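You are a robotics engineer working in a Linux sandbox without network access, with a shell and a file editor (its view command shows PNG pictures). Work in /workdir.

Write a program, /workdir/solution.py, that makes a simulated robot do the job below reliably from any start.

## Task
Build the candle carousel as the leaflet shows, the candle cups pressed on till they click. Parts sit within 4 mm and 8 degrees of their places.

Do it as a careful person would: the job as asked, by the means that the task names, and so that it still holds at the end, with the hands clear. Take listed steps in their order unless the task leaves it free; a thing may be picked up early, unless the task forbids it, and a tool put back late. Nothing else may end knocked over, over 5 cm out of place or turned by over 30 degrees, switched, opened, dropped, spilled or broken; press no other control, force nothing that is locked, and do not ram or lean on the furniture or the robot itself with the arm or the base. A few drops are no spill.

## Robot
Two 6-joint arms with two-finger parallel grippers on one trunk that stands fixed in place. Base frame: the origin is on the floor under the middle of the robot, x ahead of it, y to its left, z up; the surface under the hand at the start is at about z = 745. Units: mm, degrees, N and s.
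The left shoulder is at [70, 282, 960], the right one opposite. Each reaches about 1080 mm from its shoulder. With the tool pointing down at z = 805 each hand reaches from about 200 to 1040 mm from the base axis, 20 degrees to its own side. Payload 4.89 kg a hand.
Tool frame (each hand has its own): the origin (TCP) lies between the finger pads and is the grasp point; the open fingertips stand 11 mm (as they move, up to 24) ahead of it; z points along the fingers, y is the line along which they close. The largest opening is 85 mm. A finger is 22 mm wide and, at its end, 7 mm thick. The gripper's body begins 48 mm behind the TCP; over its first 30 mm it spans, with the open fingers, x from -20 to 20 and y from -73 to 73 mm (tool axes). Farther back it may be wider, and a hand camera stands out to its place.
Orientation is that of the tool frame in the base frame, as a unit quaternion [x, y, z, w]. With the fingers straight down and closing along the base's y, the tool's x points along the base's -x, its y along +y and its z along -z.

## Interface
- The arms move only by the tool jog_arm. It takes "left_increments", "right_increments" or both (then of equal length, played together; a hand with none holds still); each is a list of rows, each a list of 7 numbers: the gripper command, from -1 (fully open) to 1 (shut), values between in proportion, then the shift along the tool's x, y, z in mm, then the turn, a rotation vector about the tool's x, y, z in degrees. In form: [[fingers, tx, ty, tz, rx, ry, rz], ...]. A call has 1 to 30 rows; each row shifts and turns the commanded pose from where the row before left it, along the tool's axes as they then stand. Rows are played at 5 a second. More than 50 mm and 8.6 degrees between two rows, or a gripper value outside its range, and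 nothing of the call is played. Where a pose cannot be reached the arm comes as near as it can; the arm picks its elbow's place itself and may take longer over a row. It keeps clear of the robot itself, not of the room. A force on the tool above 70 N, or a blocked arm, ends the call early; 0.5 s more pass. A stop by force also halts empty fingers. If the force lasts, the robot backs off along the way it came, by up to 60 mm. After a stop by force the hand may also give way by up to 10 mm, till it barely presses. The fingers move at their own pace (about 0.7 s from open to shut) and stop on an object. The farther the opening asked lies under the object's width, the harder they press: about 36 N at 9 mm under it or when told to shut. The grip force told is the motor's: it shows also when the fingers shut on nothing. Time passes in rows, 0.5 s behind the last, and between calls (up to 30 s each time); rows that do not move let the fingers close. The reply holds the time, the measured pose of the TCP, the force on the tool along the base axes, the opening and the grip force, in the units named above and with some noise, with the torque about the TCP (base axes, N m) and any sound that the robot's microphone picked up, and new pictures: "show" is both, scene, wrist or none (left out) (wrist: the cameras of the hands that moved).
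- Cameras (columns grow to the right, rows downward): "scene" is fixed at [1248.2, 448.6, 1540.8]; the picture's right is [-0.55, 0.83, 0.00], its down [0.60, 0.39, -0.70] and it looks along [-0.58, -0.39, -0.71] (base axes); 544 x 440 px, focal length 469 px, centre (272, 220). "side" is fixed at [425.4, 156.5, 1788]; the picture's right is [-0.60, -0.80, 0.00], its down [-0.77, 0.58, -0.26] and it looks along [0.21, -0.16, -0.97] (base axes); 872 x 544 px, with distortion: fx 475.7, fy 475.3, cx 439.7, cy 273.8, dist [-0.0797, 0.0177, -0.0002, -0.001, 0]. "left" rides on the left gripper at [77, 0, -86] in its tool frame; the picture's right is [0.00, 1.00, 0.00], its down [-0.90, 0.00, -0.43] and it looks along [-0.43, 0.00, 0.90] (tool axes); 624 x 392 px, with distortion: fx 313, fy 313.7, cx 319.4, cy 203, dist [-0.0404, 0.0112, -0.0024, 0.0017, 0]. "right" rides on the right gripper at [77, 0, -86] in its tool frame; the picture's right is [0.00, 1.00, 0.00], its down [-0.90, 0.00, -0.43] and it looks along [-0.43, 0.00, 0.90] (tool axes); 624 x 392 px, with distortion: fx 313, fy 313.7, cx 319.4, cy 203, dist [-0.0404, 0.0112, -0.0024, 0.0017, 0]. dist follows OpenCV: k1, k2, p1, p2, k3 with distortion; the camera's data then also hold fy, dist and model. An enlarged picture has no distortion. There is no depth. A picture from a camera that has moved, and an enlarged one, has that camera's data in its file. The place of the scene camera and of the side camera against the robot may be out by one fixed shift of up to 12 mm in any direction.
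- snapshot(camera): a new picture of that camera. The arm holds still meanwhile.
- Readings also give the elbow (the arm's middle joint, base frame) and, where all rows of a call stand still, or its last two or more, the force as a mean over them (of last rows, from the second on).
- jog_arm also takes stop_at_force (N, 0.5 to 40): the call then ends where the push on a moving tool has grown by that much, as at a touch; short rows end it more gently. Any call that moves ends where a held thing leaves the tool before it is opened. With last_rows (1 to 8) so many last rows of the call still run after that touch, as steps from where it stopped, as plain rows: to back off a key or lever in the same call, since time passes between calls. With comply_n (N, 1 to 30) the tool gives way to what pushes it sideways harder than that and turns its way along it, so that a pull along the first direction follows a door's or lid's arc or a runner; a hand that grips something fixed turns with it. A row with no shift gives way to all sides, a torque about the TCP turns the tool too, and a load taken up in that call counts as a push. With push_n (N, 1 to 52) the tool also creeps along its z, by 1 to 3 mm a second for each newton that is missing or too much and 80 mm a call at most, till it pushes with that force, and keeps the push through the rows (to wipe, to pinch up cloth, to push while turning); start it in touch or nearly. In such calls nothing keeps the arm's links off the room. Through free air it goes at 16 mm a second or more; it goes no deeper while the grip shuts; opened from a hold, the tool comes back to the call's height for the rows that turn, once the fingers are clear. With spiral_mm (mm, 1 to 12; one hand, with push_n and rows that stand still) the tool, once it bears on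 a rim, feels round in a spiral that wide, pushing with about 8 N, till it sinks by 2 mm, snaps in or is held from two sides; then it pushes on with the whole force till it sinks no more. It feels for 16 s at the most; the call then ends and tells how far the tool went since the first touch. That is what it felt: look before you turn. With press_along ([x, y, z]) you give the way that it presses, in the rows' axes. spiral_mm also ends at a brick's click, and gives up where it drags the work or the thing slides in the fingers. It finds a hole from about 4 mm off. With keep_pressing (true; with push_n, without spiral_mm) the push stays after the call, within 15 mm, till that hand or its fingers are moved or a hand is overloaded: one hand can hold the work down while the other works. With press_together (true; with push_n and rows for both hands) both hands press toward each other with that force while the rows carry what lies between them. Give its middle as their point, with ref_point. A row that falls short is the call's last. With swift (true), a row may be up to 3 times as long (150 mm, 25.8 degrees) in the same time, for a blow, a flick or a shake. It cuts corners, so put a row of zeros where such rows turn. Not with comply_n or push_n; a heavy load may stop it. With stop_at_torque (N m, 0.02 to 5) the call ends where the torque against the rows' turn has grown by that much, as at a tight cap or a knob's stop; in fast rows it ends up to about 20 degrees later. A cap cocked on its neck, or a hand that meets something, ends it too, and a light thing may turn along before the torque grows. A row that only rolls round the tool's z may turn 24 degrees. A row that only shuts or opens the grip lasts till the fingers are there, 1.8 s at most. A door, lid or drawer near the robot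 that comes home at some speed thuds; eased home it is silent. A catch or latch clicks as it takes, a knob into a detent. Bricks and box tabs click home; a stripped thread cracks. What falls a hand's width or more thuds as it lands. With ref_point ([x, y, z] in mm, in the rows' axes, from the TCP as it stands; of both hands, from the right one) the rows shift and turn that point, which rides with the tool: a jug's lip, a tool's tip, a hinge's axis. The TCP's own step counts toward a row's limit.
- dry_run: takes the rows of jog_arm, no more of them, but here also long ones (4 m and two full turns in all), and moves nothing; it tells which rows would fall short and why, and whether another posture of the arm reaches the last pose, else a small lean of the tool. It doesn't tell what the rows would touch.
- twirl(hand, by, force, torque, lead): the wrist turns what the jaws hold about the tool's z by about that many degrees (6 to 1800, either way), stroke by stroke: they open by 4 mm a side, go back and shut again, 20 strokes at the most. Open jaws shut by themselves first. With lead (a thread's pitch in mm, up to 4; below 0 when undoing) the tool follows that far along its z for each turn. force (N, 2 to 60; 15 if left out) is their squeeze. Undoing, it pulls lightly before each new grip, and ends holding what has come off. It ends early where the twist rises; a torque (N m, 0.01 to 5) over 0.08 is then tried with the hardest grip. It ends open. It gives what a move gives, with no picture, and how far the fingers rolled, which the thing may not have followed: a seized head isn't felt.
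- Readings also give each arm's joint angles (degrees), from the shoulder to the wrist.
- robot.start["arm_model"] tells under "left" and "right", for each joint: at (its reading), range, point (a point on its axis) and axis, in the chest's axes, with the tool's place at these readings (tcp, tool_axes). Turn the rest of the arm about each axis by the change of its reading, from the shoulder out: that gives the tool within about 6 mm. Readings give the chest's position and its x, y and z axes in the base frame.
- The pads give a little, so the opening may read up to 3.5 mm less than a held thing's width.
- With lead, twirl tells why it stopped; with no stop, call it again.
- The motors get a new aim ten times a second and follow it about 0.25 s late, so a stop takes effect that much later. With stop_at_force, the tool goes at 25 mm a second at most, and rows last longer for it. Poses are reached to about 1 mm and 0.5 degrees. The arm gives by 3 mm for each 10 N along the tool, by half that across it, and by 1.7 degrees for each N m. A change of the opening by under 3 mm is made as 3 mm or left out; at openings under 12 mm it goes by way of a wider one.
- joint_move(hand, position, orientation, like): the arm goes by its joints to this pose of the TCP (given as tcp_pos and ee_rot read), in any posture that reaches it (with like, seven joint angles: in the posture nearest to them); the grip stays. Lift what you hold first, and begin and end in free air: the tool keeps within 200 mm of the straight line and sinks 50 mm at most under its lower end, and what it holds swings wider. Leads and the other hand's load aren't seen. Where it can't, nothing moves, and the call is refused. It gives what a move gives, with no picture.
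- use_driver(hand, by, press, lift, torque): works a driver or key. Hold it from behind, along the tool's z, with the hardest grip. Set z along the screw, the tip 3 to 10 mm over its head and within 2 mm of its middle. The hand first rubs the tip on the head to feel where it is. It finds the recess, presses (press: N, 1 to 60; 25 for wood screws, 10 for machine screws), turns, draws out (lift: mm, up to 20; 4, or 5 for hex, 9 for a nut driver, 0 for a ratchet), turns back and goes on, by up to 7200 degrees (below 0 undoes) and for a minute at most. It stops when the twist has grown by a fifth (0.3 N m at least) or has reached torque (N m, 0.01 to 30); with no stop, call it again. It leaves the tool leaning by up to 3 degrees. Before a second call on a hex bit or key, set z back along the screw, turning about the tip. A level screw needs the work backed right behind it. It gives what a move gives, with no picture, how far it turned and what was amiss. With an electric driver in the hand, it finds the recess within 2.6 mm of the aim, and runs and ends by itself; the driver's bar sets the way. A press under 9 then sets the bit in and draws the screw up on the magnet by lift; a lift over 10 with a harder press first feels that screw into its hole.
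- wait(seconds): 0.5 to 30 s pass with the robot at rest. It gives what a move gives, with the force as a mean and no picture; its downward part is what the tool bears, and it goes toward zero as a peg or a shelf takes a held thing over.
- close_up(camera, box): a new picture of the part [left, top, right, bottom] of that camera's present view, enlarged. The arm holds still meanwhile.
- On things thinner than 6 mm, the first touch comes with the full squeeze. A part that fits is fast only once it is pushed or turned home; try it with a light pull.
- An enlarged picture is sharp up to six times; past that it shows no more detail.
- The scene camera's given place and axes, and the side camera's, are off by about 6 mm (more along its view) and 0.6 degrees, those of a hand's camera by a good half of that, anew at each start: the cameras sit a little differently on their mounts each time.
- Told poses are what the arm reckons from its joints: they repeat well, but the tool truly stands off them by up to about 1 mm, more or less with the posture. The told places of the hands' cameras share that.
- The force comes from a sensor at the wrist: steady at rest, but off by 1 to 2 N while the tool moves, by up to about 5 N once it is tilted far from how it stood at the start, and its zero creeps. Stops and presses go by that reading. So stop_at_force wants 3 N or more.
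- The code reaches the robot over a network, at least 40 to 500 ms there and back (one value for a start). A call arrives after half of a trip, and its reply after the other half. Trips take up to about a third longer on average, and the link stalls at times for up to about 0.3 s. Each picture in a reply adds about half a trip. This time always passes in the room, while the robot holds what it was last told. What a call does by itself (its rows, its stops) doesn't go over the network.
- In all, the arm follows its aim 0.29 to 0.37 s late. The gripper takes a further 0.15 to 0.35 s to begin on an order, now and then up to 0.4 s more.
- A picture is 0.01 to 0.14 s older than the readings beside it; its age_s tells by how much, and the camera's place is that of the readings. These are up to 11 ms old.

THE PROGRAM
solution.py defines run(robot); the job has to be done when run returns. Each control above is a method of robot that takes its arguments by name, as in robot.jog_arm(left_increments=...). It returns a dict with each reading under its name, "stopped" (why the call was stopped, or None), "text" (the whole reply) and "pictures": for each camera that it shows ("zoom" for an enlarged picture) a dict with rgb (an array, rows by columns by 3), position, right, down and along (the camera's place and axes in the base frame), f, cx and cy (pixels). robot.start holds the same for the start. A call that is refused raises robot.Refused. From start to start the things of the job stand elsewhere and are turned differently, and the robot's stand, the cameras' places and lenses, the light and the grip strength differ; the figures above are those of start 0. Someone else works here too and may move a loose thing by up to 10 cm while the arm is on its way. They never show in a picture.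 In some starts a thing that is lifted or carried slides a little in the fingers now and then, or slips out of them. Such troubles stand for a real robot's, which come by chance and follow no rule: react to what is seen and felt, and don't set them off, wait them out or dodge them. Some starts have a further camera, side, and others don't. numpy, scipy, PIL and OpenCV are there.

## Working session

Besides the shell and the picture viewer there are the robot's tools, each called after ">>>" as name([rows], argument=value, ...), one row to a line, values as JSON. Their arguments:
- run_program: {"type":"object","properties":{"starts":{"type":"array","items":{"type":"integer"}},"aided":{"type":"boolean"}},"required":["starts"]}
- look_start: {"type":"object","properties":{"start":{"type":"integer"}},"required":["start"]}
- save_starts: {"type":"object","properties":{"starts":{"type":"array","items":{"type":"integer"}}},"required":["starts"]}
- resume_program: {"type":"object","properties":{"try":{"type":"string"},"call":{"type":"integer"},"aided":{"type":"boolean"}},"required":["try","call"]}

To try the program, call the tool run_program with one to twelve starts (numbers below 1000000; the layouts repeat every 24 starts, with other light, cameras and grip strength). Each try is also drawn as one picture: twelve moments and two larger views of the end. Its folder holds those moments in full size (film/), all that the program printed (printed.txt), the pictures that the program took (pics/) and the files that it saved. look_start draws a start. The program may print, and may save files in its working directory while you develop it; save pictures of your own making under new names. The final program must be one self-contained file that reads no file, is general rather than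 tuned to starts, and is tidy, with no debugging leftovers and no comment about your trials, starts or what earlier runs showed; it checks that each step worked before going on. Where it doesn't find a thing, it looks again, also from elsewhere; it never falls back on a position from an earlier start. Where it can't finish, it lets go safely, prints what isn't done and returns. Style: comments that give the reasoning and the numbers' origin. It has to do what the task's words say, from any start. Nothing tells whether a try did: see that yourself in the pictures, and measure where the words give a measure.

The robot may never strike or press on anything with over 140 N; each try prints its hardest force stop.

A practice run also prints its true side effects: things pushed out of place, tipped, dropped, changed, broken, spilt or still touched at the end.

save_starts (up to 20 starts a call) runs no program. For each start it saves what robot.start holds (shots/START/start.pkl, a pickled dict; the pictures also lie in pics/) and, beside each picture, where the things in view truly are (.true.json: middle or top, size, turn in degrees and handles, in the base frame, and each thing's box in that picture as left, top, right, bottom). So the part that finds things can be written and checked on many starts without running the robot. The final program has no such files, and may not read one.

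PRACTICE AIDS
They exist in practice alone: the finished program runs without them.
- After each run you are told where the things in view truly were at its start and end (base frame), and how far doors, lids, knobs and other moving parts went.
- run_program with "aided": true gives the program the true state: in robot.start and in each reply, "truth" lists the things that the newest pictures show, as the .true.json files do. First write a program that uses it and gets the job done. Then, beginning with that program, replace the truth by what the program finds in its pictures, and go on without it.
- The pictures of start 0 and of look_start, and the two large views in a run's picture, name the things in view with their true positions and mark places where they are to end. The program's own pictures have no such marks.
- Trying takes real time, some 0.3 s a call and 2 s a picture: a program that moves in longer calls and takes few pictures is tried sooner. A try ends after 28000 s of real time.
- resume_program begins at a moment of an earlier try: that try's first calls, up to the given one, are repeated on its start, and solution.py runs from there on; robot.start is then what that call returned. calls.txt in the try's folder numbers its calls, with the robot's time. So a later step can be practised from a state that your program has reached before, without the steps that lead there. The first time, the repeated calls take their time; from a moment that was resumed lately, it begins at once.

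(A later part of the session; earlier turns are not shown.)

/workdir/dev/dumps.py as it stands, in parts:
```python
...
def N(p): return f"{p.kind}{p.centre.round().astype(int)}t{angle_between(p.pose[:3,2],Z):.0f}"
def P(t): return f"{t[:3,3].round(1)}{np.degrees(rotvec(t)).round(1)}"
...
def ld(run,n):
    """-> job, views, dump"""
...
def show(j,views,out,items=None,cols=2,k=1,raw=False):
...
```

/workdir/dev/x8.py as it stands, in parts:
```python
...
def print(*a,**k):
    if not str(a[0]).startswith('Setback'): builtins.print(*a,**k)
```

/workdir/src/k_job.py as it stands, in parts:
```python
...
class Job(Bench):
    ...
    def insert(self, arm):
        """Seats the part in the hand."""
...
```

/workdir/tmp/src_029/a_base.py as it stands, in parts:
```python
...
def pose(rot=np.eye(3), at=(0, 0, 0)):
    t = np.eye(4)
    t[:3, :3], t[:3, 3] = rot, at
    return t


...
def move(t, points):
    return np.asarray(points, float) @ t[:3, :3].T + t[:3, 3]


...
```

```bash
cd /workdir && export OMP_NUM_THREADS=1 OPENBLAS_NUM_THREADS=1 && cat > /tmp/a.py <<'E'
import sys; sys.path.insert(0,'/workdir/dev')
from dumps import *
j,views,D=ld('031_start1364',77)
j2,views2,D=ld('031_start1364',83)
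ims=[v.rgb for v in views+views2]
print([i.shape for i in ims])
show(j,views+views2,'a.png',cols=3,raw=True)
print(P(j.room.mat)); print(move(inv(j.room.mat),j.room.leaflet.corners).round())
for p in j.room.parts: print(N(p), move(inv(j.room.mat),p.centre).round())
for p in j2.room.parts: print(N(p), move(inv(j.room.mat),p.centre).round(), move(inv(j.room.mat),p.pose[:3,3]).round())
E
cd dev && python3 /tmp/a.py; cat ../src/g_layout.py
```

```text
[(388, 624, 3), (388, 624, 3), (388, 624, 3), (388, 624, 3), (388, 624, 3), (388, 624, 3)]
[789.7  -9.7 753.8][-0.  0. -0.]
[[ 372. -236.    2.]
 [ 359. -246.    2.]
 [ 362. -235.   -9.]
 [ 223.  185.    0.]
 [ 234.  196.    0.]
 [ 227.  184.   -9.]
 [ 322. -230.  246.]
 [ 329. -231.  244.]
 [ 323. -242.  235.]
 [ 181. -216.    0.]
 [ 188. -216.   -9.]
 [ 192. -229.    0.]
 [ 371.  169.  244.]
 [ 364.  170.  246.]
 [ 367.  182.  235.]
 [ 414.  165.    2.]
 [ 406.  166.   -9.]
 [ 406.  178.    2.]
 [ 304. -240.  217.]
 [ 196. -229.   29.]
 [ 224. -232.   -9.]
 [ 323. -242.   -9.]
 [ 334. -244.  211.]
 [ 365. -247.   35.]
 [ 214.  150.   -9.]
 [ 179. -180.   -9.]
 [ 366.  134.  255.]
 [ 331. -196.  255.]
 [ 349.  183.  217.]
 [ 240.  195.   29.]
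 [ 378. -201.   -9.]
 [ 413.  129.   -9.]
 [ 410.  177.   35.]
 [ 378.  180.  211.]
 [ 378.  180.   -9.]
 [ 258.  193.   -9.]]
base[811  -8 774]t0 [21.  2. 20.]
vane[ 857 -206  760]t27 [  68. -197.    6.]
vane[ 688 -207  760]t28 [-102. -197.    6.]
vane[ 889 -289  760]t29 [ 100. -280.    6.]
vane[835 342 761]t28 [ 45. 352.   7.]
vane[756 150 765]t29 [-33. 160.  11.]
vane[864 140 771]t4 [ 74. 150.  17.]
finial[ 878 -373  769]t1 [  88. -363.   15.]
hub[ 715 -345  770]t0 [ -75. -335.   16.]
cup[885  -9 782]t0 [95.  1. 29.]
cup[774  56 783]t1 [-16.  66.  29.]
cup[773 -72 782]t0 [-17. -62.  28.]
spindle[811  -7 842]t0 [21.  2. 88.]
turntable[811  -8 812]t0 [21.  2. 58.]
tree[827 -37 830]t0 [ 37. -28.  76.]
tree[829  20 830]t0 [39. 30. 76.]
tree[778  -7 830]t0 [-11.   3.  77.]
candle[971 -44 758]t77 [181. -34.   4.]
candle[885  -8 812]t0 [95.  1. 58.]
candle[775  57 812]t1 [-15.  66.  58.]
base[810  -8 774]t0 [21.  1. 20.] [21.  1.  0.]
vane[ 857 -206  760]t27 [  68. -197.    6.] [  94. -210.    3.]
vane[ 688 -207  760]t28 [-102. -197.    6.] [ -93. -226.    3.]
vane[ 889 -289  760]t29 [ 100. -280.    6.] [ 129. -273.    3.]
vane[835 342 761]t28 [ 45. 352.   7.] [ 15. 351.   4.]
vane[756 150 765]t29 [-33. 160.  11.] [-58. 175.   4.]
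vane[864 140 770]t3 [ 74. 150.  16.] [ 45. 150.  10.]
finial[ 878 -373  769]t1 [  88. -363.   15.] [  88. -363.   -1.]
hub[ 715 -345  770]t0 [ -75. -335.   16.] [ -75. -335.   -0.]
cup[885  -9 782]t0 [95.  1. 29.] [95.  1. 18.]
cup[774  56 783]t1 [-16.  66.  29.] [-16.  66.  19.]
cup[773 -72 782]t0 [-17. -62.  28.] [-17. -62.  18.]
spindle[810  -8 842]t0 [21.  2. 88.] [21.  1. 18.]
turntable[811  -8 811]t0 [21.  2. 57.] [21.  2. 45.]
tree[826 -37 830]t0 [ 37. -28.  76.] [ 37. -28.  51.]
tree[829  20 830]t0 [39. 30. 76.] [39. 30. 51.]
tree[778  -7 830]t0 [-12.   3.  76.] [-12.   3.  52.]
candle[885  -9 812]t0 [95.  1. 58.] [95.  1. 27.]
candle[774  56 812]t1 [-15.  66.  58.] [-16.  66.  28.]
candle[948   1 752]t91 [158.  11.  -2.] [157. -20.  -1.]


# ---------------------------------------------------------------------------------------------
# Finding the mat and the leaflet, and how a hand camera truly sits.
# ---------------------------------------------------------------------------------------------

def whole_view(picture):
    """A view from a camera's whole picture, with the lens distortion taken out."""
    if picture.get("dist") is None:
        return View(picture)
    lens, plain = (np.array([[picture["f"], 0, picture["cx"]], [0, fy, picture["cy"]], [0, 0, 1]])
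                   for fy in (picture.get("fy", picture["f"]), picture["f"]))
    return View({**picture, "rgb": cv2.undistort(picture["rgb"], lens, np.array(picture["dist"]), None, plain)})


def find_mat(views):
    """The mat's pose to about 10 mm, or None: a teal oblong with the base near its middle, in a plan of the room."""
    cell, height = 8.0, TABLE_HEIGHT + MAT_THICKNESS
    plan = np.array(corners(np.arange(-300, 1600, cell), np.arange(-1300, 1300, cell), [height]))
    teal = np.zeros(len(plan), bool)
    for view in views:
        light, red, blue = sample(tones(cv2.blur(view.rgb, (3, 3))), view.project(plan)).T
        teal |= view.sees(plan) & (red < -0.12) & (np.abs(blue) < -0.45 * red) & (light < 5.05)
    plan = plan.reshape(len(np.unique(plan[:, 0])), -1, 3)
    steps = np.arange(-62, 63) * cell
    best, found = 0.25 * np.prod(2 * MAT.high[:2] / cell), None
    for yaw in np.arange(-90, 90, 1.5):
        local = move(turn(Z, -yaw), corners(steps, steps, [0]))
        outside = np.max(np.abs(local[:, :2]) - MAT.high[:2], 1)
        wanted = np.where((outside < 0) & (norm(local - BASE_ON_MAT[:3, 3]) > BASE.high[0]), 1.0, -1.0) * (outside < 40)
        score = cv2.filter2D(teal.reshape(plan.shape[:2]).astype(np.float32), -1, wanted.reshape(len(steps), -1),
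                             borderType=cv2.BORDER_CONSTANT)
        if score.max() > best:
            best, found = score.max(), shift(plan.reshape(-1, 3)[score.argmax()]) @ turn(Z, yaw)
    return found


def fit_mount(base, doubt, views):
    """How a hand camera sits on its mount, and where the base is, from views of the base.

    The base stands still while the hand turns about it, so only the true mount agrees with all views.
    doubt: how many mm the base's given height may be out.
    """
    guess, prior, mount = base, belief((15, 15, doubt), (0.1, 0.1, 5)), np.eye(4)
    for view in views:
        view.camera = view.told
    for reach in (18, 14, 10, 7, 5, 5, 3, 3, 2, 2, 1.2, 1.2, 0.7, 0.7, 0.5):
        info, pull = np.zeros((12, 12)), np.zeros(12)
        info[:6, :6], info[6:, 6:] = prior, belief(4, 0.5)
        pull[:6], pull[6:] = prior @ offset(guess, base), info[6:, 6:] @ offset(np.eye(4), mount)
        for view in views:
            pivot, rot = base[:3, 3], view.camera[:3, :3]
            h, g = edge_terms(*visible_edges(BASE, base, view), base, view, reach, pivot)
            # Moving the camera looks the same as moving the base the other way.
            effect = np.block([[rot, -skew(pivot - view.eye) @ rot], [np.zeros((3, 3)), rot]])
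            rows = np.hstack([np.eye(6), -effect])
            info, pull = info + rows.T @ h @ rows, pull + rows.T @ g
        step = np.linalg.solve(info, pull)
        base = nudged(base, step[:6], base[:3, 3])
        mount = mount @ nudged(np.eye(4), step[6:], np.zeros(3))
        for view in views:
            view.camera = view.told @ mount
    return mount, base


def stereo_points(a, b):
    """Where the features that two views share lie in space."""
    sift = cv2.SIFT_create(contrastThreshold=0.02)
    (spots_a, looks_a), (spots_b, looks_b) = (sift.detectAndCompute(cv2.cvtColor(v.rgb, cv2.COLOR_RGB2GRAY), None)
                                              for v in (a, b))
    if min(len(spots_a), len(spots_b)) < 2:
        return np.zeros((0, 3))
    pairs = np.array([(spots_a[m.queryIdx].pt, spots_b[m.trainIdx].pt)
                      for m, second in cv2.BFMatcher().knnMatch(looks_a, looks_b, k=2)
                      if m.distance < 0.8 * second.distance]).reshape(-1, 2, 2)
    u, v = a.rays(pairs[:, 0]), b.rays(pairs[:, 1])
    square = np.cross(u, v)
    depth = np.sum(np.cross(b.eye - a.eye, v) * square, 1) / np.maximum(norm(square) ** 2, 1e-9)
    meet = np.abs(unit(square) @ (b.eye - a.eye)) < 1.5
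    return (a.eye + depth[:, None] * u)[meet & (depth > 0)]


def find_leaflet(views, mat):
    """The room that the leaflet and its easel take up, or None. Its print gives points on its plane."""
    found = [stereo_points(*two) for two in itertools.combinations(views, 2)]
    points = move(inv(mat), np.vstack([np.zeros((0, 3)), *found]))
    points = points[np.all((points > [140, -450, 15]) & (points < [550, 450, 300]), 1)]
    if len(points) < 60:
        return None
    a, b, c = points[np.random.default_rng(0).integers(len(points), size=(3, 200))]
    normals = unit(np.cross(b - a, c - a))
    flat = np.abs(normals @ points.T - np.sum(normals * a, 1, keepdims=True)) < 3
    flat &= np.abs(normals[:, 2:] - 0.5) < 0.3  # The easel leans back, so its normal points a little upward.
    points = points[flat[flat.sum(1).argmax()]]
    if len(points) < 50:
        return None
    middle = points.mean(0)
    normal = np.linalg.svd(points - middle, full_matrices=False)[2][2]
    side = unit(np.cross(Z, normal))
    up = np.cross(normal, side) * np.sign(np.cross(normal, side)[2])
    foot = middle - up * (middle[2] + MAT_THICKNESS) / up[2]
    # The sheet is 420 mm wide and reaches 305 mm up the slope; the print ends 10 mm short of its sides.
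    first, last = np.percentile((points - foot) @ side, [0.5, 99.5])
    ends = (min(last + 10 - 420, first - 10), max(first - 10 + 420, last + 10))
    section = [0 * Z, 305 * up, 200 * unit(up * [1, 1, 0])]
    return hull("white", [foot + end * side + p for end in ends for p in section], 50).placed(mat)
```

View /workdir/tmp/a.png

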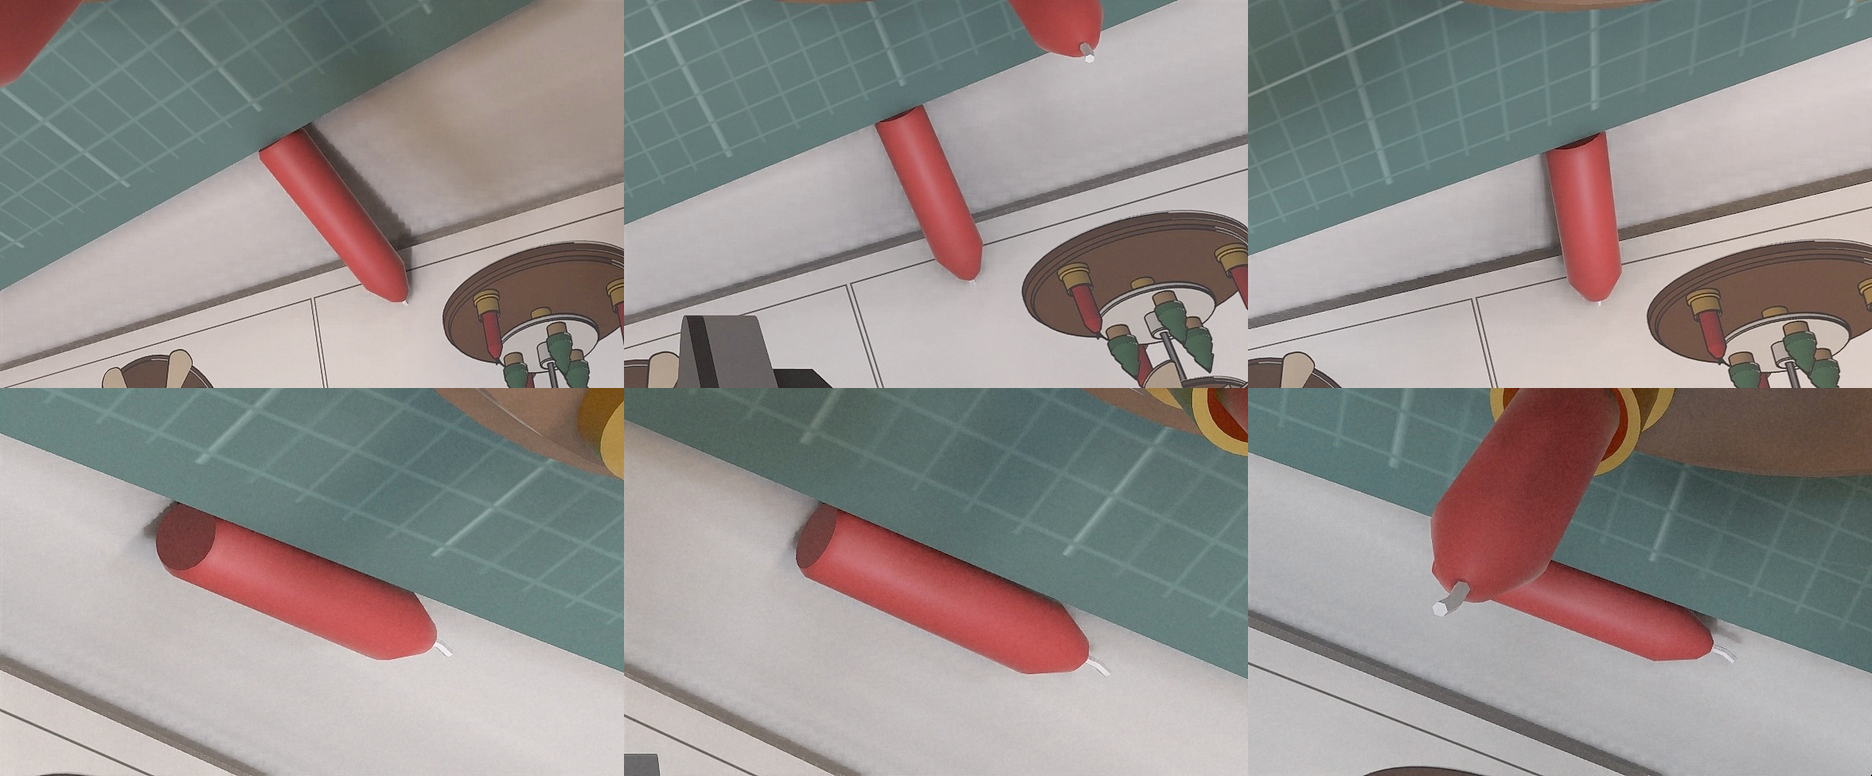

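```bash
cd /workdir && for d in runs/*_start*; do s=${d##*start}; s=${s%%_*}; if [ $((s%24)) = 20 ]; then echo "== $d"; grep -E "review d001|review d00[0-9].*new \['[a-z]*.*missing|plan candle|PLAN candle|search|shove|END|!!" $d/log.txt | cut -c1-420 | head -24; fi; done; ls shots | head -80 | tr '\n' ' '
```

```text
== runs/019_start20
  155   27   review d001 24 gone [] new ['vane[835 341 760]t27', 'cup[672 157 765]t1', 'vane[ 688 -208  760]t28', 'vane[ 858 -208  760]t28', 'vane[756 149 765]t29', 'vane[ 890 -291  760]t28', 'cup[653 245 765]t1', 'cup[650  71 765]t1', 'vane[864 139 770]t2', 'finial[ 878 -374  770]t2', 'turntable[654 358 767]t0', 'candle[864 286 785]t1', 'hub[ 716 -346  770]t0', 'candle[837 177 785]t0', 'tree[660 -96 778]t1', 'candle
  246   30  END real 307
== runs/023_start260
  156   30   review d001 24 gone [] new ['vane[ 891 -291  760]t28', 'vane[835 340 761]t28', 'vane[ 688 -209  761]t28', 'vane[ 858 -208  761]t28', 'cup[673 157 766]t1', 'cup[651  71 765]t0', 'cup[653 245 765]t1', 'vane[757 149 765]t29', 'finial[ 879 -375  770]t2', 'candle[864 286 786]t1', 'vane[865 139 771]t3', 'hub[ 715 -347  770]t0', 'candle[838 177 785]t1', 'turntable[654 357 767]t0', 'candle[971 -46 758]t76', 'tre
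  459   46   !! Setback a tree has slipped out of the fingers
  605   63   !! Setback a tree has slipped out of the fingers
  631  102   !! Setback a tree lies where no grasp gets at it
  667  137   !! Setback a tree lies where no grasp gets at it
  701  169   !! Setback a tree lies where no grasp gets at it
  735  204   !! Setback a tree lies where no grasp gets at it
  768  239   !! Setback a tree lies where no grasp gets at it
  802  275   !! Setback a tree lies where no grasp gets at it
  836  314   !! Setback a tree lies where no grasp gets at it
  871  351   !! Setback a tree lies where no grasp gets at it
  906  388   !! Setback a tree lies where no grasp gets at it
  940  425   !! Setback a tree lies where no grasp gets at it
  974  425  END real 1855
== runs/026_start308
  179   37   review d001 24 gone [] new ['vane[834 342 761]t27', 'vane[756 150 765]t29', 'vane[ 857 -206  761]t28', 'vane[ 890 -289  761]t29', 'vane[ 688 -207  761]t28', 'cup[672 158 765]t1', 'cup[649  72 765]t1', 'cup[652 246 765]t1', 'vane[864 140 771]t3', 'candle[837 178 786]t1', 'finial[ 878 -373  770]t2', 'candle[863 287 785]t1', 'hub[ 715 -345  770]t0', 'candle[970 -44 759]t76', 'turntable[653 359 766]t1', 'tre
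  631   67   !! Setback a tree has slipped out of the fingers
  710   79   NO PLAN candle[970 -44 759]t76 3 0.1s
  710   80   NO PLAN candle[970 -44 759]t76 8 0.1s
  710   82   NO PLAN candle[970 -44 759]t76 96 2.2s
  728   83   plan candle[837 178 785]t0 left  close [-0.  1. -0.] dir [ 0.3  0.  -1. ] cost 1.1 tip [ 3.7  0.  22.1] w 13.8 27 tilts 15 15 target 0 of 3 0.6s
  774   86   plan candle[864 287 785]t0 left  close [-0.  1. -0.] dir [-0.  0. -1.] cost 1.1 tip [-0.  0. 22.] w 13.8 27 tilts 0 0 target 0 of 2 1.0s
  819   88   NO PLAN candle[970 -44 759]t76 1 0.0s
  819   89   NO PLAN candle[970 -44 759]t76 8 0.1s
  819   91   NO PLAN candle[970 -44 759]t76 96 1.7s
  819   91   > shove candle[970 -44 759]t76 d061
  819   92    shove plan ('right', array([  5.1, -23.9,  -2.1]), array([ 0.4,  0.6, -0.7]), array([-8.7, 49.2,  0. ])) 1.0s
  849   92   !! Setback a candle lay where no grasp gets at it
  885   99   NO PLAN candle[969 -20 752]t90 1 0.0s
  885  101   NO PLAN candle[969 -20 752]t90 8 0.1s
  885  101   plan candle[969 -20 752]t90 right ROUGH close [0.2 1.  0.1] dir [-0.9  0.1  0.5] cost 6.6 tip [ 3.4 -1.7 30.5] w 14.1 28 tilts 28 28 target 5 of 96 0.8s
  933  103   plan candle[ 769 -231  761]t90 right  close [-0.  1. -0.] dir [ 0.5  0.  -0.9] cost 3.6 tip [-3.9  0.  21.8] w 13.8 27 tilts 60 30 target 0 of 1 0.7s
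 1507  190  END real 2400
== runs/031_start1364
  178   53   review d001 24 gone [] new ['vane[ 857 -207  760]t28', 'cup[672 159 765]t1', 'vane[ 688 -207  760]t28', 'vane[ 890 -289  760]t28', 'vane[835 342 760]t28', 'cup[650  72 764]t1', 'vane[756 150 765]t29', 'cup[653 246 765]t0', 'vane[864 141 771]t2', 'finial[ 878 -373  769]t1', 'candle[837 178 785]t0', 'candle[864 287 785]t1', 'turntable[653 359 766]t0', 'hub[ 714 -344  770]t0', 'tree[ 758 -476  753]t104', 't
  232   54   !! Setback a cup has slipped out of the fingers
  238   56    review d004 3 gone [] new ['cup[710 159 765]t1'] moved [('candle[836 179 786]t1', [-0.0, 0.0, 1.0, 0.0, -0.0, -8.0]), ('candle[863 288 784]t2', [1.0, 0.0, -0.0, 0.0, -2.0, -11.0])] missing {'candle': 1}
  253   57   !! Setback a cup is no longer where it was
  261   58    review d007 3 gone [] new ['cup[689   3 765]t1'] moved [('candle[836 179 785]t1', [1.0, 0.0, -1.0, -0.0, -1.0, 8.0])] missing {'candle': 1}
  407  264   > shove cup[710 159 764]t0 d022
  407  264    shove plan ('left', array([  4.3, -25.3,  -4.2]), array([ 0.7,  0.2, -0.7]), array([-6.1, 34.5,  0. ])) 0.3s
  456  264   !! Setback a cup lay where no grasp gets at it
  915  314   > search candle
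 1002  323   plan candle[837 178 785]t0 left  close [-0.  1. -0.] dir [ 0.3  0.  -1. ] cost 1.1 tip [ 3.7  0.  22.1] w 13.8 27 tilts 15 15 target 0 of 3 1.0s
 1049  326   plan candle[864 287 785]t0 left  close [-0.  1. -0.] dir [-0.  0. -1.] cost 1.1 tip [-0.  0. 22.] w 13.8 27 tilts 0 0 target 0 of 2 1.8s
 1096  330   NO PLAN candle[970 -43 759]t76 1 0.1s
 1096  332   NO PLAN candle[970 -43 759]t76 8 0.2s
 1096  336   NO PLAN candle[970 -43 759]t76 96 3.6s
 1109  336   NO PLAN candle[970 -43 759]t76 1 0.1s
 1109  338   NO PLAN candle[970 -43 759]t76 8 0.2s
 1109  341   NO PLAN candle[970 -43 759]t76 96 2.9s
 1109  341   > shove candle[970 -43 759]t76 d080
 1109  343    shove plan ('right', array([  4.2, -18.8,  -4.6]), array([ 0.3,  0.7, -0.6]), array([-8.7, 49.2,  0. ])) 1.6s
 1141  343   !! Setback a candle lay where no grasp gets at it
 1180  353   NO PLAN candle[948   2 751]t90 1 0.1s
 1180  355   NO PLAN candle[948   2 751]t90 8 0.1s
 1180  355   NO PLAN candle[948   2 751]t90 96 0.1s
 1189  356   NO PLAN candle[948   3 752]t90 1 0.1s
0 1 10 11 12 13 14 15 16 17 18 19 2 20 21 22 23 24 25 26 27 28 29 3 30 31 4 48 49 5 50 51 6 7 8 9 
```

```bash
cd /workdir && grep -E "review|search|PLAN|plan candle|scan" runs/031_start1355/log.txt | cut -c1-330 | sed -n '1,2p;/search candle/,/plan vane/p' | head -50; cat src/h_find.py
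```

```text
  179   53   review d001 24 gone [] new ['vane[ 880 -349  760]t25', 'vane[ 920 -235  759]t34', 'vane[ 847 -169  764]t9', 'vane[892 235 759]t30', 'vane[661 154 759]t32', 'cup[ 614 -104  754]t95', 'hub[ 686 -400  769]t1', 'finial[ 672 -172  769]t5', 'cup[667  63 764]t1', 'candle[674   2 784]t1', 'candle[811 196 784]t1', 'cup[727 2
  215   53   review d003 3 gone [] new [] moved [] missing {'candle': 1}
  720  106   > search candle
  788  110    review d048 24 gone [] new [] moved [('finial[ 673 -172  769]t3', [-0.0, 1.0, -0.0, 1.0, 3.0, -7.0]), ('candle[674   3 784]t0', [-1.0, 0.0, 0.0, 0.0, -0.0, 14.0])] missing {'candle': 1}
  788  112    > scan [951.5 231.2 778.9] 72.18733940370022
  801  112     review d049 3 gone [] new [] moved [] missing {'candle': 1}
  801  112    > scan [963.4 231.2 750.9] 72.18733940370022
  808  113     review d050 3 gone [] new [] moved [] missing {'candle': 1}
  808  113    > scan [939.5 222.2 778.9] 72.18733940370022
  817  113     review d051 3 gone [] new [] moved [] missing {'candle': 1}
  823  114   review d052 3 gone [] new [] moved [] missing {'candle': 1}
  823  114   plan candle[675   3 784]t0 left  close [-0.  1. -0.] dir [ 0.3  0.  -1. ] cost 1.1 tip [ 3.7  0.  22.1] w 13.8 27 tilts 15 15 target 0 of 3 0.6s
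  867  116   > search candle
  929  120    review d057 24 gone [] new [] moved [('candle[812 196 784]t1', [0.0, 0.0, 0.0, 0.0, 0.0, -10.0])] missing {'candle': 1}
  929  121    > scan [951.5 231.2 778.9] 72.18733940370022
  947  122     review d058 3 gone [] new [] moved [] missing {'candle': 1}
  947  122    > scan [963.4 231.2 750.9] 72.18733940370022
  955  122     review d059 3 gone [] new [] moved [] missing {'candle': 1}
  962  123   review d060 3 gone [] new [] moved [] missing {'candle': 1}
  962  127   plan candle[812 196 784]t0 left  close [-0.  1. -0.] dir [-0.  0. -1.] cost 1.1 tip [-0.  0. 22.] w 13.8 27 tilts 0 0 target 0 of 2 3.7s
 1009  130   > search candle
 1072  135    review d065 24 gone [] new [] moved [] missing {'candle': 1}
 1072  136    > scan [951.5 231.2 778.9] 72.18733940370022
 1090  137     review d066 3 gone [] new [] moved [] missing {'candle': 1}
 1090  137    > scan [963.4 231.2 750.9] 72.18733940370022
 1097  137     review d067 3 gone [] new [] moved [] missing {'candle': 1}
 1097  137   > search candle
 1160  142    review d068 24 gone [] new [] moved [] missing {'candle': 1}
 1160  143    > scan [951.5 231.2 778.9] 72.18733940370022
 1178  144     review d069 3 gone [] new ['candle[954 232 774]t1'] moved [] missing {}
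 1184  144   review d070 3 gone [] new [] moved [] missing {}
 1184  146   plan candle[954 232 775]t0 left  close [-0.  1. -0.] dir [ 0.3  0.  -1. ] cost 1.1 tip [ 3.7  0.  22.1] w 13.8 27 tilts 15 15 target 0 of 1 1.1s
 1245  149   review d075 3 gone [] new [] moved [] missing {}
 1304  157   review d080 3 gone [] new [] moved [] missing {}
 1356  165   review d085 3 gone [] new [] moved [] missing {}
 1412  175   review d090 3 gone [] new [] moved [] missing {}
 1484  186   review d095 3 gone [] new [] moved [] missing {}
 1548  198   review d100 3 gone [] new [] moved [] missing {}
 1608  210   review d105 3 gone [] new [] moved [('vane[700 412 757]t90', [3.0, -14.0, -1.0, 177.0, 23.0, -2.0])] missing {}
 1608  210   NO PLAN vane[700 412 757]t90 1 0.3s
 1654  215   review d110 3 gone ['vane[750 310 770]t48'] new ['vane[748 307 760]t28'] moved [] missing {}
 1726  229   review d115 3 gone [] new [] moved [] missing {}


# ---------------------------------------------------------------------------------------------
# Finding loose parts: colour proposes, edges decide.
# ---------------------------------------------------------------------------------------------

# Each paint's tones less the mat's, and their spread over light and shade, as measured on the parts.
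# Taking off the mat's tones takes off the camera's brightness and colour cast.
PAINTS = {"teal": ((0, 0, 0), (0.35, 0.04, 0.04)),
          "white": ((0.58, 0.295, 0.012), (0.28, 0.03, 0.032)),
          "beige": ((0.55, 0.34, -0.075), (0.4, 0.035, 0.03)),
          "brass": ((-0.05, 0.43, -0.65), (0.6, 0.2, 0.19)),
          "brown": ((-0.05, 0.5, -0.125), (0.3, 0.055, 0.06)),
          "wood": ((-0.05, 0.44, -0.22), (0.45, 0.075, 0.05)),
          "green": ((-0.32, -0.085, -0.205), (0.25, 0.05, 0.04)),
          "red": ((-0.4, 1.1, 0), (0.4, 0.24, 0.06))}  # Steel mirrors the mat and has no colour to go by.
TELLING_PAINT = {"cup": "brass", "spindle": "brass", "turntable": "white", "tree": "green", "candle": "red",
                 "hub": "brown", "vane": "beige", "finial": "brass"}

# The ways in which each part comes to rest. A vane looks nearly the same upside down, which is told apart
# from close by; it lies on its blade, leans on something, or stands on the end of its block.
ON_END = turn(Y, -90)
DISC_TILTS = (0, 35, -35, 80)  # Which side is up is told by the boss and the pegs.
RESTS = {kind: [turn(Y, tilt) for tilt in tilts] for kind, tilts in
         {"cup": (0, 30, -30, 97, -97, 180), "spindle": (0, 92.7), "turntable": DISC_TILTS, "tree": (0, 95, -95),
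          "candle": (0, 90, -90), "hub": DISC_TILTS, "finial": (0, 92, -92)}.items()}
RESTS["vane"] = [turn(Y, 8) @ turn(X, -27), turn(X, 33), turn(Y, -11) @ turn(X, 90), ON_END]


def mat_tint(views, mat, blockers):
    """The mat's tones in the pictures of one camera."""
    points = move(mat, MAT.skin[MAT.skin[:, 5] > 0.9, :3])
    return np.median(np.vstack([sample(tones(view.rgb), view.project(points[view.sees(points, blockers)]))
                                for view in views]), 0)


@functools.lru_cache(None)
def coated(shape, paint):
    """The piece of a shape that has one paint."""
    own = shape.paint == paint
    solids = list(itertools.compress(shape.solids, shape.coats == paint))
    return Shape(solids, [paint], shape.edges[:0], shape.skin[own], shape.paint[own])


class Evidence:
    """For one view: how much more each pixel looks like a paint than like what is known to be there."""

    def __init__(self, view, room, known):
        self.view = view
        self.tones = tones(cv2.pyrDown(view.rgb)) - view.tint.astype(np.float32)
        rows, columns = (np.arange(0, n, 2) for n in self.tones.shape[:2])
        uv = 2.0 * np.stack(np.meshgrid(columns, rows), -1).reshape(-1, 2) + 1
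        floor = view.at_height(uv, room.mat[2, 3] - MAT_THICKNESS)

        def mask(inside):
            """Enlarged to the size of the tones, and grown a little, as no outline is exact."""
            grown = cv2.dilate(inside.reshape(len(rows), -1).astype(np.uint8), np.ones((3, 3)))
            return np.kron(grown, np.ones((2, 2), np.float32))[:len(self.tones), :self.tones.shape[1]]

        local = move(inv(room.mat), floor)
        on_mat = hidden(floor, view.eye, [(MAT, room.mat)])
        beyond = np.any(((local < TABLE.low) | (local > TABLE.high))[:, :2], 1) | (view.rays(uv)[:, 2] > 0)
        self.counts = 1 - mask(hidden(floor, view.eye, [*view.blockers, (room.leaflet, np.eye(4))]))
        self.backdrop = np.maximum.reduce([self.likeness("teal") * mask(on_mat), self.likeness("white") * mask(~on_mat),
                                           0.3 + 0.4 * mask(beyond)])
        for paint in PAINTS:
            covered = hidden(floor, view.eye, [(coated(shape, paint), t) for shape, t in known if paint in shape.coats])
            if covered.any():
                self.backdrop = np.maximum(self.backdrop, self.likeness(paint) * mask(covered))

    def likeness(self, *paints):
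        """From 0 to 1, how much each pixel looks like one of these paints."""
        misses = [np.square((self.tones - mean) / spread) @ np.ones(3, np.float32)
                  for mean, spread in np.float32([PAINTS[paint] for paint in paints if paint in PAINTS])]
        return 1 / (1 + (np.min(misses, 0) / 6) ** 2)

    @functools.lru_cache(24)
    def chart(self, paints):
        return cv2.merge([(self.likeness(*paints) - self.backdrop) * self.counts, self.counts])

    def at(self, paints, points):
        """The evidence at these points, from -1 to 1, and 1 where the view can tell at all."""
        return sample(self.chart(paints), self.view.project(points) / 2)


FLIP = shift(15 * Z) @ turn(X, 180)


def right_side_up(t, views, blockers):
    """A vane's pose, or the one that has it upside down if close views agree better with that."""
    shape = SHAPES["vane"]
    views = [view for view in views if view.scale(t[:3, 3]) > 3]
    if not views:
        return t
    poses = [fit(shape, guess, views, belief(1, 2), 1.2, blockers) for guess in (t, t @ FLIP)]
    return max(poses, key=lambda t: support(shape, t, views, blockers, 0.25) + 0.01 * t[2, 2])


@functools.lru_cache(None)
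def crown(disc):
    """A disc with the edges of its boss and pegs alone."""
    return Shape(disc.solids, disc.coats, disc.edges[disc.edges[:, 2] > 7], disc.skin, disc.paint)


class Sighting:
    """A part at a pose, with the share of its edges and of its colour that the views confirm."""

    def __init__(self, kind, t, edges, colour):
        self.kind, self.pose, self.edges, self.colour = kind, t, edges, colour
        self.centre = move(t, SHAPES[kind].middle)
        self.score = edges + 0.5 * colour

    def __bool__(self):
        return bool(self.edges > 0.45 and self.score > 0.65)


def overlap(shape, t, other, other_pose, slack):
    """Whether half of one shape lies inside the other, or within `slack` mm of it."""
    if norm(move(t, shape.middle) - move(other_pose, other.middle)) > shape.radius + other.radius:
        return False
    return any(np.mean(a.distance(move(frame, b.skin[:, :3])) < slack) > 0.5
               for a, b, frame in ((shape, other, inv(t) @ other_pose), (other, shape, inv(other_pose) @ t)))


@functools.lru_cache(None)
def coloured_skin(shape):
    """Some 130 of a shape's skin points that have a colour, and its paints."""
    skin = shape.skin[np.isin(shape.paint, list(PAINTS))]
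    return np.random.default_rng(0).permutation(skin)[:130], tuple(sorted(set(shape.paint)))


class Finder:
    """Looks through some views for parts; the things in `but` are not taken as known."""

    def __init__(self, room, views, but=()):
        known = room.blockers(*but)
        self.room, self.views, self.known = room, views, known
        self.evidence = functools.lru_cache(None)(lambda view: Evidence(view, room, known))
        self.random = np.random.default_rng(1)

    def best_views(self, point):
        near = point + np.array(corners((-12, 12), (-12, 12), (-6, 6)))
        merits = [view.sees(near).mean() ** 2 * view.scale(point) for view in self.views]
        return [self.views[k] for k in np.argsort(merits)[::-1][:4] if merits[k] > 0]

    def colour(self, shape, poses, views):
        """For each pose: the evidence for the shape's paints, summed over its picture, and its mean."""
        skin, paints = coloured_skin(shape)
        points = move_each(poses, skin[:, :3]).astype(np.float32)
        total = np.zeros((len(poses), 2))
        for view in views:
            toward = np.einsum("ij,ijk->ik", unit(view.eye - points[:, 0]), poses[:, :3, :3])
            facing = np.maximum(toward @ skin[:, 3:].T, 0)
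            if len(poses) == 1:  # too slow for many
                facing *= ~hidden(points[0] + skin[:, 3:] @ poses[0, :3, :3].T, view.eye, self.known)
            total += (facing[:, None] @ self.evidence(view).at(paints, points))[:, 0]
        return total[:, 0], total[:, 0] / np.maximum(total[:, 1], 3)

    def judge(self, kind, t, views=None):
        shape = SHAPES[kind]
        views = self.best_views(move(t, shape.middle)) if views is None else views
        return Sighting(kind, t, support(shape, t, views, self.known), self.colour(shape, t[None], views)[1][0])

    def seeds(self, paint, low, high):
        """Places where the views agree on a paint, the clearest first, in a box of the mat's frame."""
        xs, ys = np.arange(low[0], high[0], 3.0), np.arange(low[1], high[1], 3.0)
        # Parts lie on the table, the mat, a stand or the base, or on a disc of the carousel.
        discs = [part.pose[:3, 3] for part in self.room.parts if part.parent and part.kind in PEG_PERIOD]
        heights = [-2, 7, 16, 26] + [disc[2] - self.room.mat[2, 3] + 13 for disc in discs]
        points = move(self.room.mat, np.stack(np.meshgrid(xs, ys, heights, indexing="ij"), -1))
        borne = points[..., 2] > self.room.floor(points)
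        for k, disc in enumerate(discs, 4):
            borne[:, :, k] = norm(points[:, :, k] - disc) < 90
        total = sum((self.evidence(view).at((paint,), points) for view in self.views), np.zeros((*borne.shape, 2)))
        # Another part's paint in front of the place gives -0.3, and is not to count against it.
        layers = (total[..., 0] + 0.3 * total[..., 1]) / np.maximum(total[..., 1], 1.6) * borne
        layers = cv2.GaussianBlur(layers.astype(np.float32), (0, 0), 1.2).reshape(layers.shape)
        strength, points = layers.ravel(), points.reshape(-1, 3)
        order = np.flatnonzero(strength > 0.36)
        order = order[np.argsort(-strength[order])]
        while len(order):
            yield points[order[0]]
            order = order[norm((points[order] - points[order[0]]) * [1, 1, 0.3]) > 14]

    def guess(self, kind, rest, seed, views):
        """The pose near one way of resting that covers the most colour round a seed, by trial and selection."""
        shape, random = SHAPES[kind], self.random
        own = shape.skin[shape.paint == TELLING_PAINT[kind], :3]
        # Round parts are listed lying both ways, so half a turn covers them.
        count, span, firm = (700, 2 * np.pi, 0.04) if kind == "vane" else (250, np.pi, 0.2)
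        poses = np.tile(rest, (count, 1, 1))
        poses[:, :3, :3] = Rotation.from_euler("z", random.uniform(0, span, (count, 1))).as_matrix() @ rest[:3, :3]
        poses[:, :3, 3] = seed - np.einsum("ijk,ik->ij", poses[:, :3, :3], own[random.integers(len(own), size=count)])
        for size in shape.radius / 40 * np.array([5, 4, 3, 0, 0, 0, 0]) + [1.5, 1.2, 1, 1.5, 1, 0.7, 0]:
            feet = move_each(poses, shape.corners[::len(shape.corners) // 60 + 1])
            gap = (feet[..., 2] - self.room.floor(feet)).min(1)
            poses[:, 2, 3] -= np.minimum(gap, 0)
            askew = angle_between(poses[:, 2, :3], rest[2, :3])
            merit = self.colour(shape, poses, views)[0]
            merit -= np.abs(merit) * (firm * (askew / 25) ** 2 + 0.002 * np.clip(gap, 0, 20))
            poses = poses[np.tile(np.argsort(-merit)[:6], 25)]
            spread = size * np.r_[1, 1, 0.7, np.array([1, 1, 1.5]) / max(shape.radius, 25)]
            steps = random.normal(size=(len(poses), 6)) * spread
            steps[:6] = 0
            middles = move_each(poses, shape.middle[None])[:, 0]
            poses[:, :3, :3] = Rotation.from_rotvec(steps[:, 3:]).as_matrix() @ poses[:, :3, :3]
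            poses[:, :3, 3] = middles + steps[:, :3] - poses[:, :3, :3] @ shape.middle
        return poses[0]

    def refine(self, kind, t, views, reach=3.0):
        """A pose fitted to the edges. With a reach over 2 mm, other ways round are tried as well."""
        shape = SHAPES[kind]
        if kind == "spindle" and reach > 2:  # Its colour gives only the place of its collar.
            collar = move(t, COLLAR_TOP * Z)
            turns = [turn(Z, a) @ RESTS[kind][1] for a in np.arange(0, 360, 2.5)] if t[2, 2] < 0.7 else [np.eye(4)]
            t = max((shift(collar) @ r @ shift(-COLLAR_TOP * Z) for r in turns),
                    key=lambda t: support(shape, t, views[:2], slack=2))
        t = fit(shape, t, views, belief(3, 8), reach, self.known)
        if kind in PEG_PERIOD:
            sides = [t, t @ shift(6 * Z) @ turn(X, 180)] if reach > 2 else [t]
            t = max((self.pegs_fitted(kind, t, views) for t in sides), key=lambda t: self.side_merit(kind, t, views))
        if kind == "vane" and reach > 2:
            t = right_side_up(t, views, self.known)
        return self.judge(kind, t, views)

    def pegs_fitted(self, kind, t, views):
        """A disc's pose with its pegs tried all round."""
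        turns = [t @ turn(Z, a) for a in np.arange(0, PEG_PERIOD[kind], 4)]
        t = max(turns, key=lambda t: support(crown(SHAPES[kind]), t, views[:2], self.known, 1.2))
        return fit(SHAPES[kind], t, views, belief(2, 3), 1.5, self.known)

    def side_merit(self, kind, t, views):
        """A disc counts as upside down only if no boss and pegs show, and if there is room for them underneath."""
        feet = move(t, SHAPES[kind].corners)
        if np.min(feet[:, 2] - self.room.floor(feet)) < -6:
            return -1.0
        return max(support(crown(SHAPES[kind]), t, views, self.known), 0.3 * (t[2, 2] < -0.5))

    def explain(self, kinds, seed):
        """Sightings of these kinds at a seed."""
        views = self.best_views(seed)
        guesses = [(kind, self.guess(kind, rest, seed, views)) for kind in kinds for rest in RESTS[kind]]
        covers = [self.colour(SHAPES[kind], t[None], views)[1][0] for kind, t in guesses]
        guesses = [guess for guess, cover in zip(guesses, covers) if cover > max(0.2, 0.6 * max(covers))]
        seen = [self.refine(kind, t, views) for kind, t in guesses]
        if all(s.edges < 0.6 for s in seen):  # A squat part's colour tells where it is, but hardly which way it points.
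            for kind, t in guesses:
                shape = SHAPES[kind]
                if shape.radius < 20 and abs(t[2, 2]) < 0.95:
                    turns = [turn_about(move(t, shape.middle), Z, a) @ t for a in range(0, 360, 15)]
                    best = max(turns, key=lambda t: support(shape, t, views[:2], slack=1.8))
                    seen.append(self.refine(kind, best, views))
        return seen

    def find(self, wanted, low, high):
        """The best sightings in a box of the mat's frame; `wanted` tells how many of each kind at most."""
        seen = []
        for paint in sorted({TELLING_PAINT[kind] for kind in wanted}):
            # Cup and finial are both brass, so either is tried against the other.
            kinds = [kind for kind in KIT if TELLING_PAINT[kind] == paint and (kind in wanted or kind != "spindle")]
            fresh = (seed for seed in self.seeds(paint, low, high) if not any(
                s.edges > 0.6 and SHAPES[s.kind].distance(move(inv(s.pose), seed[None]))[0] < 9 for s in seen))
            for seed in itertools.islice(fresh, 4 + 3 * sum(wanted.get(kind, 0) for kind in kinds)):
                seen += filter(None, self.explain(kinds, seed))
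        chosen = []
        for s in sorted(seen, key=lambda s: -s.score):
            taken = [(*other, 1) for other in self.known] + [(SHAPES[c.kind], c.pose, 5) for c in chosen]
            if (sum(c.kind == s.kind for c in chosen) < wanted.get(s.kind, 0)
                    and not any(overlap(SHAPES[s.kind], s.pose, *other) for other in taken)):
                chosen.append(s)
        return chosen
```

```bash
cd /workdir && export OMP_NUM_THREADS=1 OPENBLAS_NUM_THREADS=1 && sed -n '/ 232 /,/ 520 /p' runs/031_start1364/log.txt | cut -c1-250 | head -70; cat > /tmp/a.py <<'E'
import sys; sys.path.insert(0,'/workdir/dev')
from dumps import *
vs=[]
for n in (49,58,66,69):
    j,views,D=ld('031_start1355',n); vs+=views
show(j,vs,'a.png',cols=3,raw=True)
print(P(j.room.mat)); L=move(inv(j.room.mat),j.room.leaflet.corners).round();print(L[L[:,2]<0])
E
cd dev && python3 /tmp/a.py
```

```text
  232   54   !! Setback a cup has slipped out of the fingers
  232   54  > recover a cup has slipped out of the fingers
  232   54   > scan [715.4 160.  831.5] 130
  238   56    review d004 3 gone [] new ['cup[710 159 765]t1'] moved [('candle[836 179 786]t1', [-0.0, 0.0, 1.0, 0.0, -0.0, -8.0]), ('candle[863 288 784]t2', [1.0, 0.0, -0.0, 0.0, -2.0, -11.0])] missing {'candle': 1}
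  238   56  > fetch cup d005 call 114
  246   56   review d006 3 gone [] new [] moved [] missing {'candle': 1}
  246   57   plan cup[650  73 765]t0 left  close [-0.  1. -0.] dir [ 0.3  0.  -1. ] cost 2.3 tip [1.8 0.  8.6] w 21.0 34 tilts 15 15 target 0 of 3 0.5s
  253   57   !! Setback a cup is no longer where it was
  253   57  > recover a cup is no longer where it was
  255   57   > scan [649.8  72.6 765. ] 130
  261   58    review d007 3 gone [] new ['cup[689   3 765]t1'] moved [('candle[836 179 785]t1', [1.0, 0.0, -1.0, -0.0, -1.0, 8.0])] missing {'candle': 1}
  261   58  > fetch cup d008 call 131
  269   59   review d009 3 gone [] new [] moved [] missing {'candle': 1}
  269   67   NO PLAN cup[710 159 765]t0 3 8.5s
  269  108   NO PLAN cup[710 159 765]t0 104 35.6s
  269  125   NO PLAN cup[710 159 765]t0 96 16.8s
  269  162   NO PLAN cup[710 159 765]t0 96 36.7s
  269  162  > fetch cup d010 call 137
  305  162   review d011 3 gone [] new [] moved [] missing {'candle': 1}
  305  162   plan cup[689   3 764]t0 left  close [-0.  1. -0.] dir [ 0.3  0.  -1. ] cost 2.3 tip [1.8 0.  8.6] w 21.0 34 tilts 15 15 target 0 of 3 0.5s
  313  163   creep 6 True off [ 1.   0.1  0.1 -0.   0.1 -0. ] F [-0.8  0.5  0.1] w 34.0
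  318  163   hold [-0.5  0.3  0.3 -0.5  0.1  0.2] sup 0.96 w 20.8 d012
  318  163  > insert left d013 call 150
  326  163   follow base True [-0.1  0.1  0.   0.   0.  -0. ] yaw 0 
  332  164   hold [-0.2  0.   0.3 -0.1 -0.1  0. ] sup 0.97 w 20.8 d014
  332  164   follow base True [ 0.1 -0.2  0.  -0.  -0.  -0.1] yaw 0 
  335  164   creep 6 True off [ 0.3  0.6 -0.6  0.2 -0.1  0.2] F [-0.2  0.9  0.8] w 20.8
  336  164   creep 5 False off [ 0.2  0.2 10.6  0.2 -0.1  0.3] F [-1.   0.6  1.1] w 20.8
  338  164   go True off [0.1 0.3 7.6] F [-4.   2.2 13.3] w 20.8
  340  164   go False off [0.4 0.2 9.1] F [-5.2  2.6 18.2] w 20.8
  341  164   go False off [ 0.6  0.3 11.1] F [-4.2  3.1 24.1] w 20.8
  342  164      TEXT heard: snap
  342  164   go False off [ 0.4  0.3 11.1] F [-5.   4.  27.2] w 20.8
  344  164   go True off [ 0.6  0.2 -0.9] F [-1.5  2.1 12.9] w 20.8
  350  164  > fetch cup d015 call 168
  357  164   review d016 3 gone [] new [] moved [] missing {'candle': 1}
  357  165   plan cup[653 247 765]t0 left  close [-0.  1. -0.] dir [-0.  0. -1.] cost 2.1 tip [-0.   0.   7.5] w 21.0 34 tilts 0 0 target 0 of 2 0.5s
  365  165   creep 6 True off [ 0.2 -0.1 -0.1  0.2  0.1 -0. ] F [ 0.5 -0.3  1. ] w 34.0
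  373  165   hold [-0.6  0.3  0.2 -0.5 -0.3  0. ] sup 0.99 w 20.8 d017
  373  165  > insert left d018 call 182
  378  165   follow base True [ 0.3  0.2 -0.  -0.  -0.   0.2] yaw -0 
  384  166   hold [ 0.   0.1  0.  -0.2  0.  -0. ] sup 0.95 w 20.8 d019
  384  166   follow base True [-0.1  0.1 -0.  -0.  -0.  -0. ] yaw -0 
  387  166   creep 6 True off [ 0.2 -0.  -0.1 -0.1 -0.1  0.1] F [ 0.5  0.1 -0.2] w 20.8
  388  166   creep 5 False off [-0.1 -0.  11.  -0.1 -0.1  0.1] F [ 0.6 -0.1  0.8] w 20.8
  390  166   go True off [ 0.2 -0.1  7.5] F [-3.6  1.5 15.1] w 20.8
  392  166   go False off [ 0.8 -0.2  8.8] F [-5.4  1.5 20.5] w 20.8
  393  166      TEXT heard: snap
  393  166   go False off [ 0.8 -0.1  8.9] F [-5.   2.7 23.4] w 20.8
  394  166   go True off [ 0.8 -0.2 -0.2] F [ 0.8 -2.   9.2] w 20.8
  401  166  > fetch cup d020 call 199
  407  166   review d021 3 gone [] new [] moved [] missing {'candle': 1}
  407  175   NO PLAN cup[710 159 764]t0 1 8.5s
  407  214   NO PLAN cup[710 159 764]t0 104 34.8s
  407  230   NO PLAN cup[710 159 764]t0 96 15.6s
  407  264   NO PLAN cup[710 159 764]t0 96 34.1s
  407  264   > shove cup[710 159 764]t0 d022
  407  264    shove plan ('left', array([  4.3, -25.3,  -4.2]), array([ 0.7,  0.2, -0.7]), array([-6.1, 34.5,  0. ])) 0.3s
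  454  264    creep 5 True off [-0.8 -0.3 -0.2  0.1  0.2 -0.3] F [-2.3  0.9  1.3] w 0.0
  456  264   !! Setback a cup lay where no grasp gets at it
  456  264  > recover a cup lay where no grasp gets at it
  461  264   > scan [710.5 159.  764.4] 130
  469  266    review d023 3 gone [] new ['cup[710 189 764]t2'] moved [] missing {'candle': 1}
  469  266  > fetch cup d024 call 217
  476  266   review d025 3 gone [] new [] moved [] missing {'candle': 1}
  476  266   plan cup[710 190 764]t0 left  close [-0.  1. -0.] dir [-0.  0. -1.] cost 2.1 tip [-0.   0.   7.5] w 21.0 34 tilts 0 0 target 0 of 1 0.4s
  485  266   creep 6 True off [-0.1 -0.1 -1.  -0.1 -0.  -0.3] F [ 0.3 -0.3  0.3] w 34.0
  491  266   hold [-0.   0.2  0.6 -0.1  0.2 -0. ] sup 0.98 w 20.8 d026
  491  266  > insert left d027 call 231
  497  267   follow base True [ 0.1  1.4  0.   0.   0.  -0.5] yaw -0 
[789.4  -9.9 753.1][-0.  0.  0.]
[[ 386.  222.   -9.]
 [ 211.  211.   -9.]
 [ 416. -174.   -9.]
 [ 236. -187.   -9.]
 [ 242.  224.   -9.]
 [ 354.  232.   -9.]
 [ 401.  188.   -9.]
 [ 423. -139.   -9.]
 [ 224. -152.   -9.]
 [ 201.  175.   -9.]
 [ 267. -196.   -9.]
 [ 386. -188.   -9.]]
```

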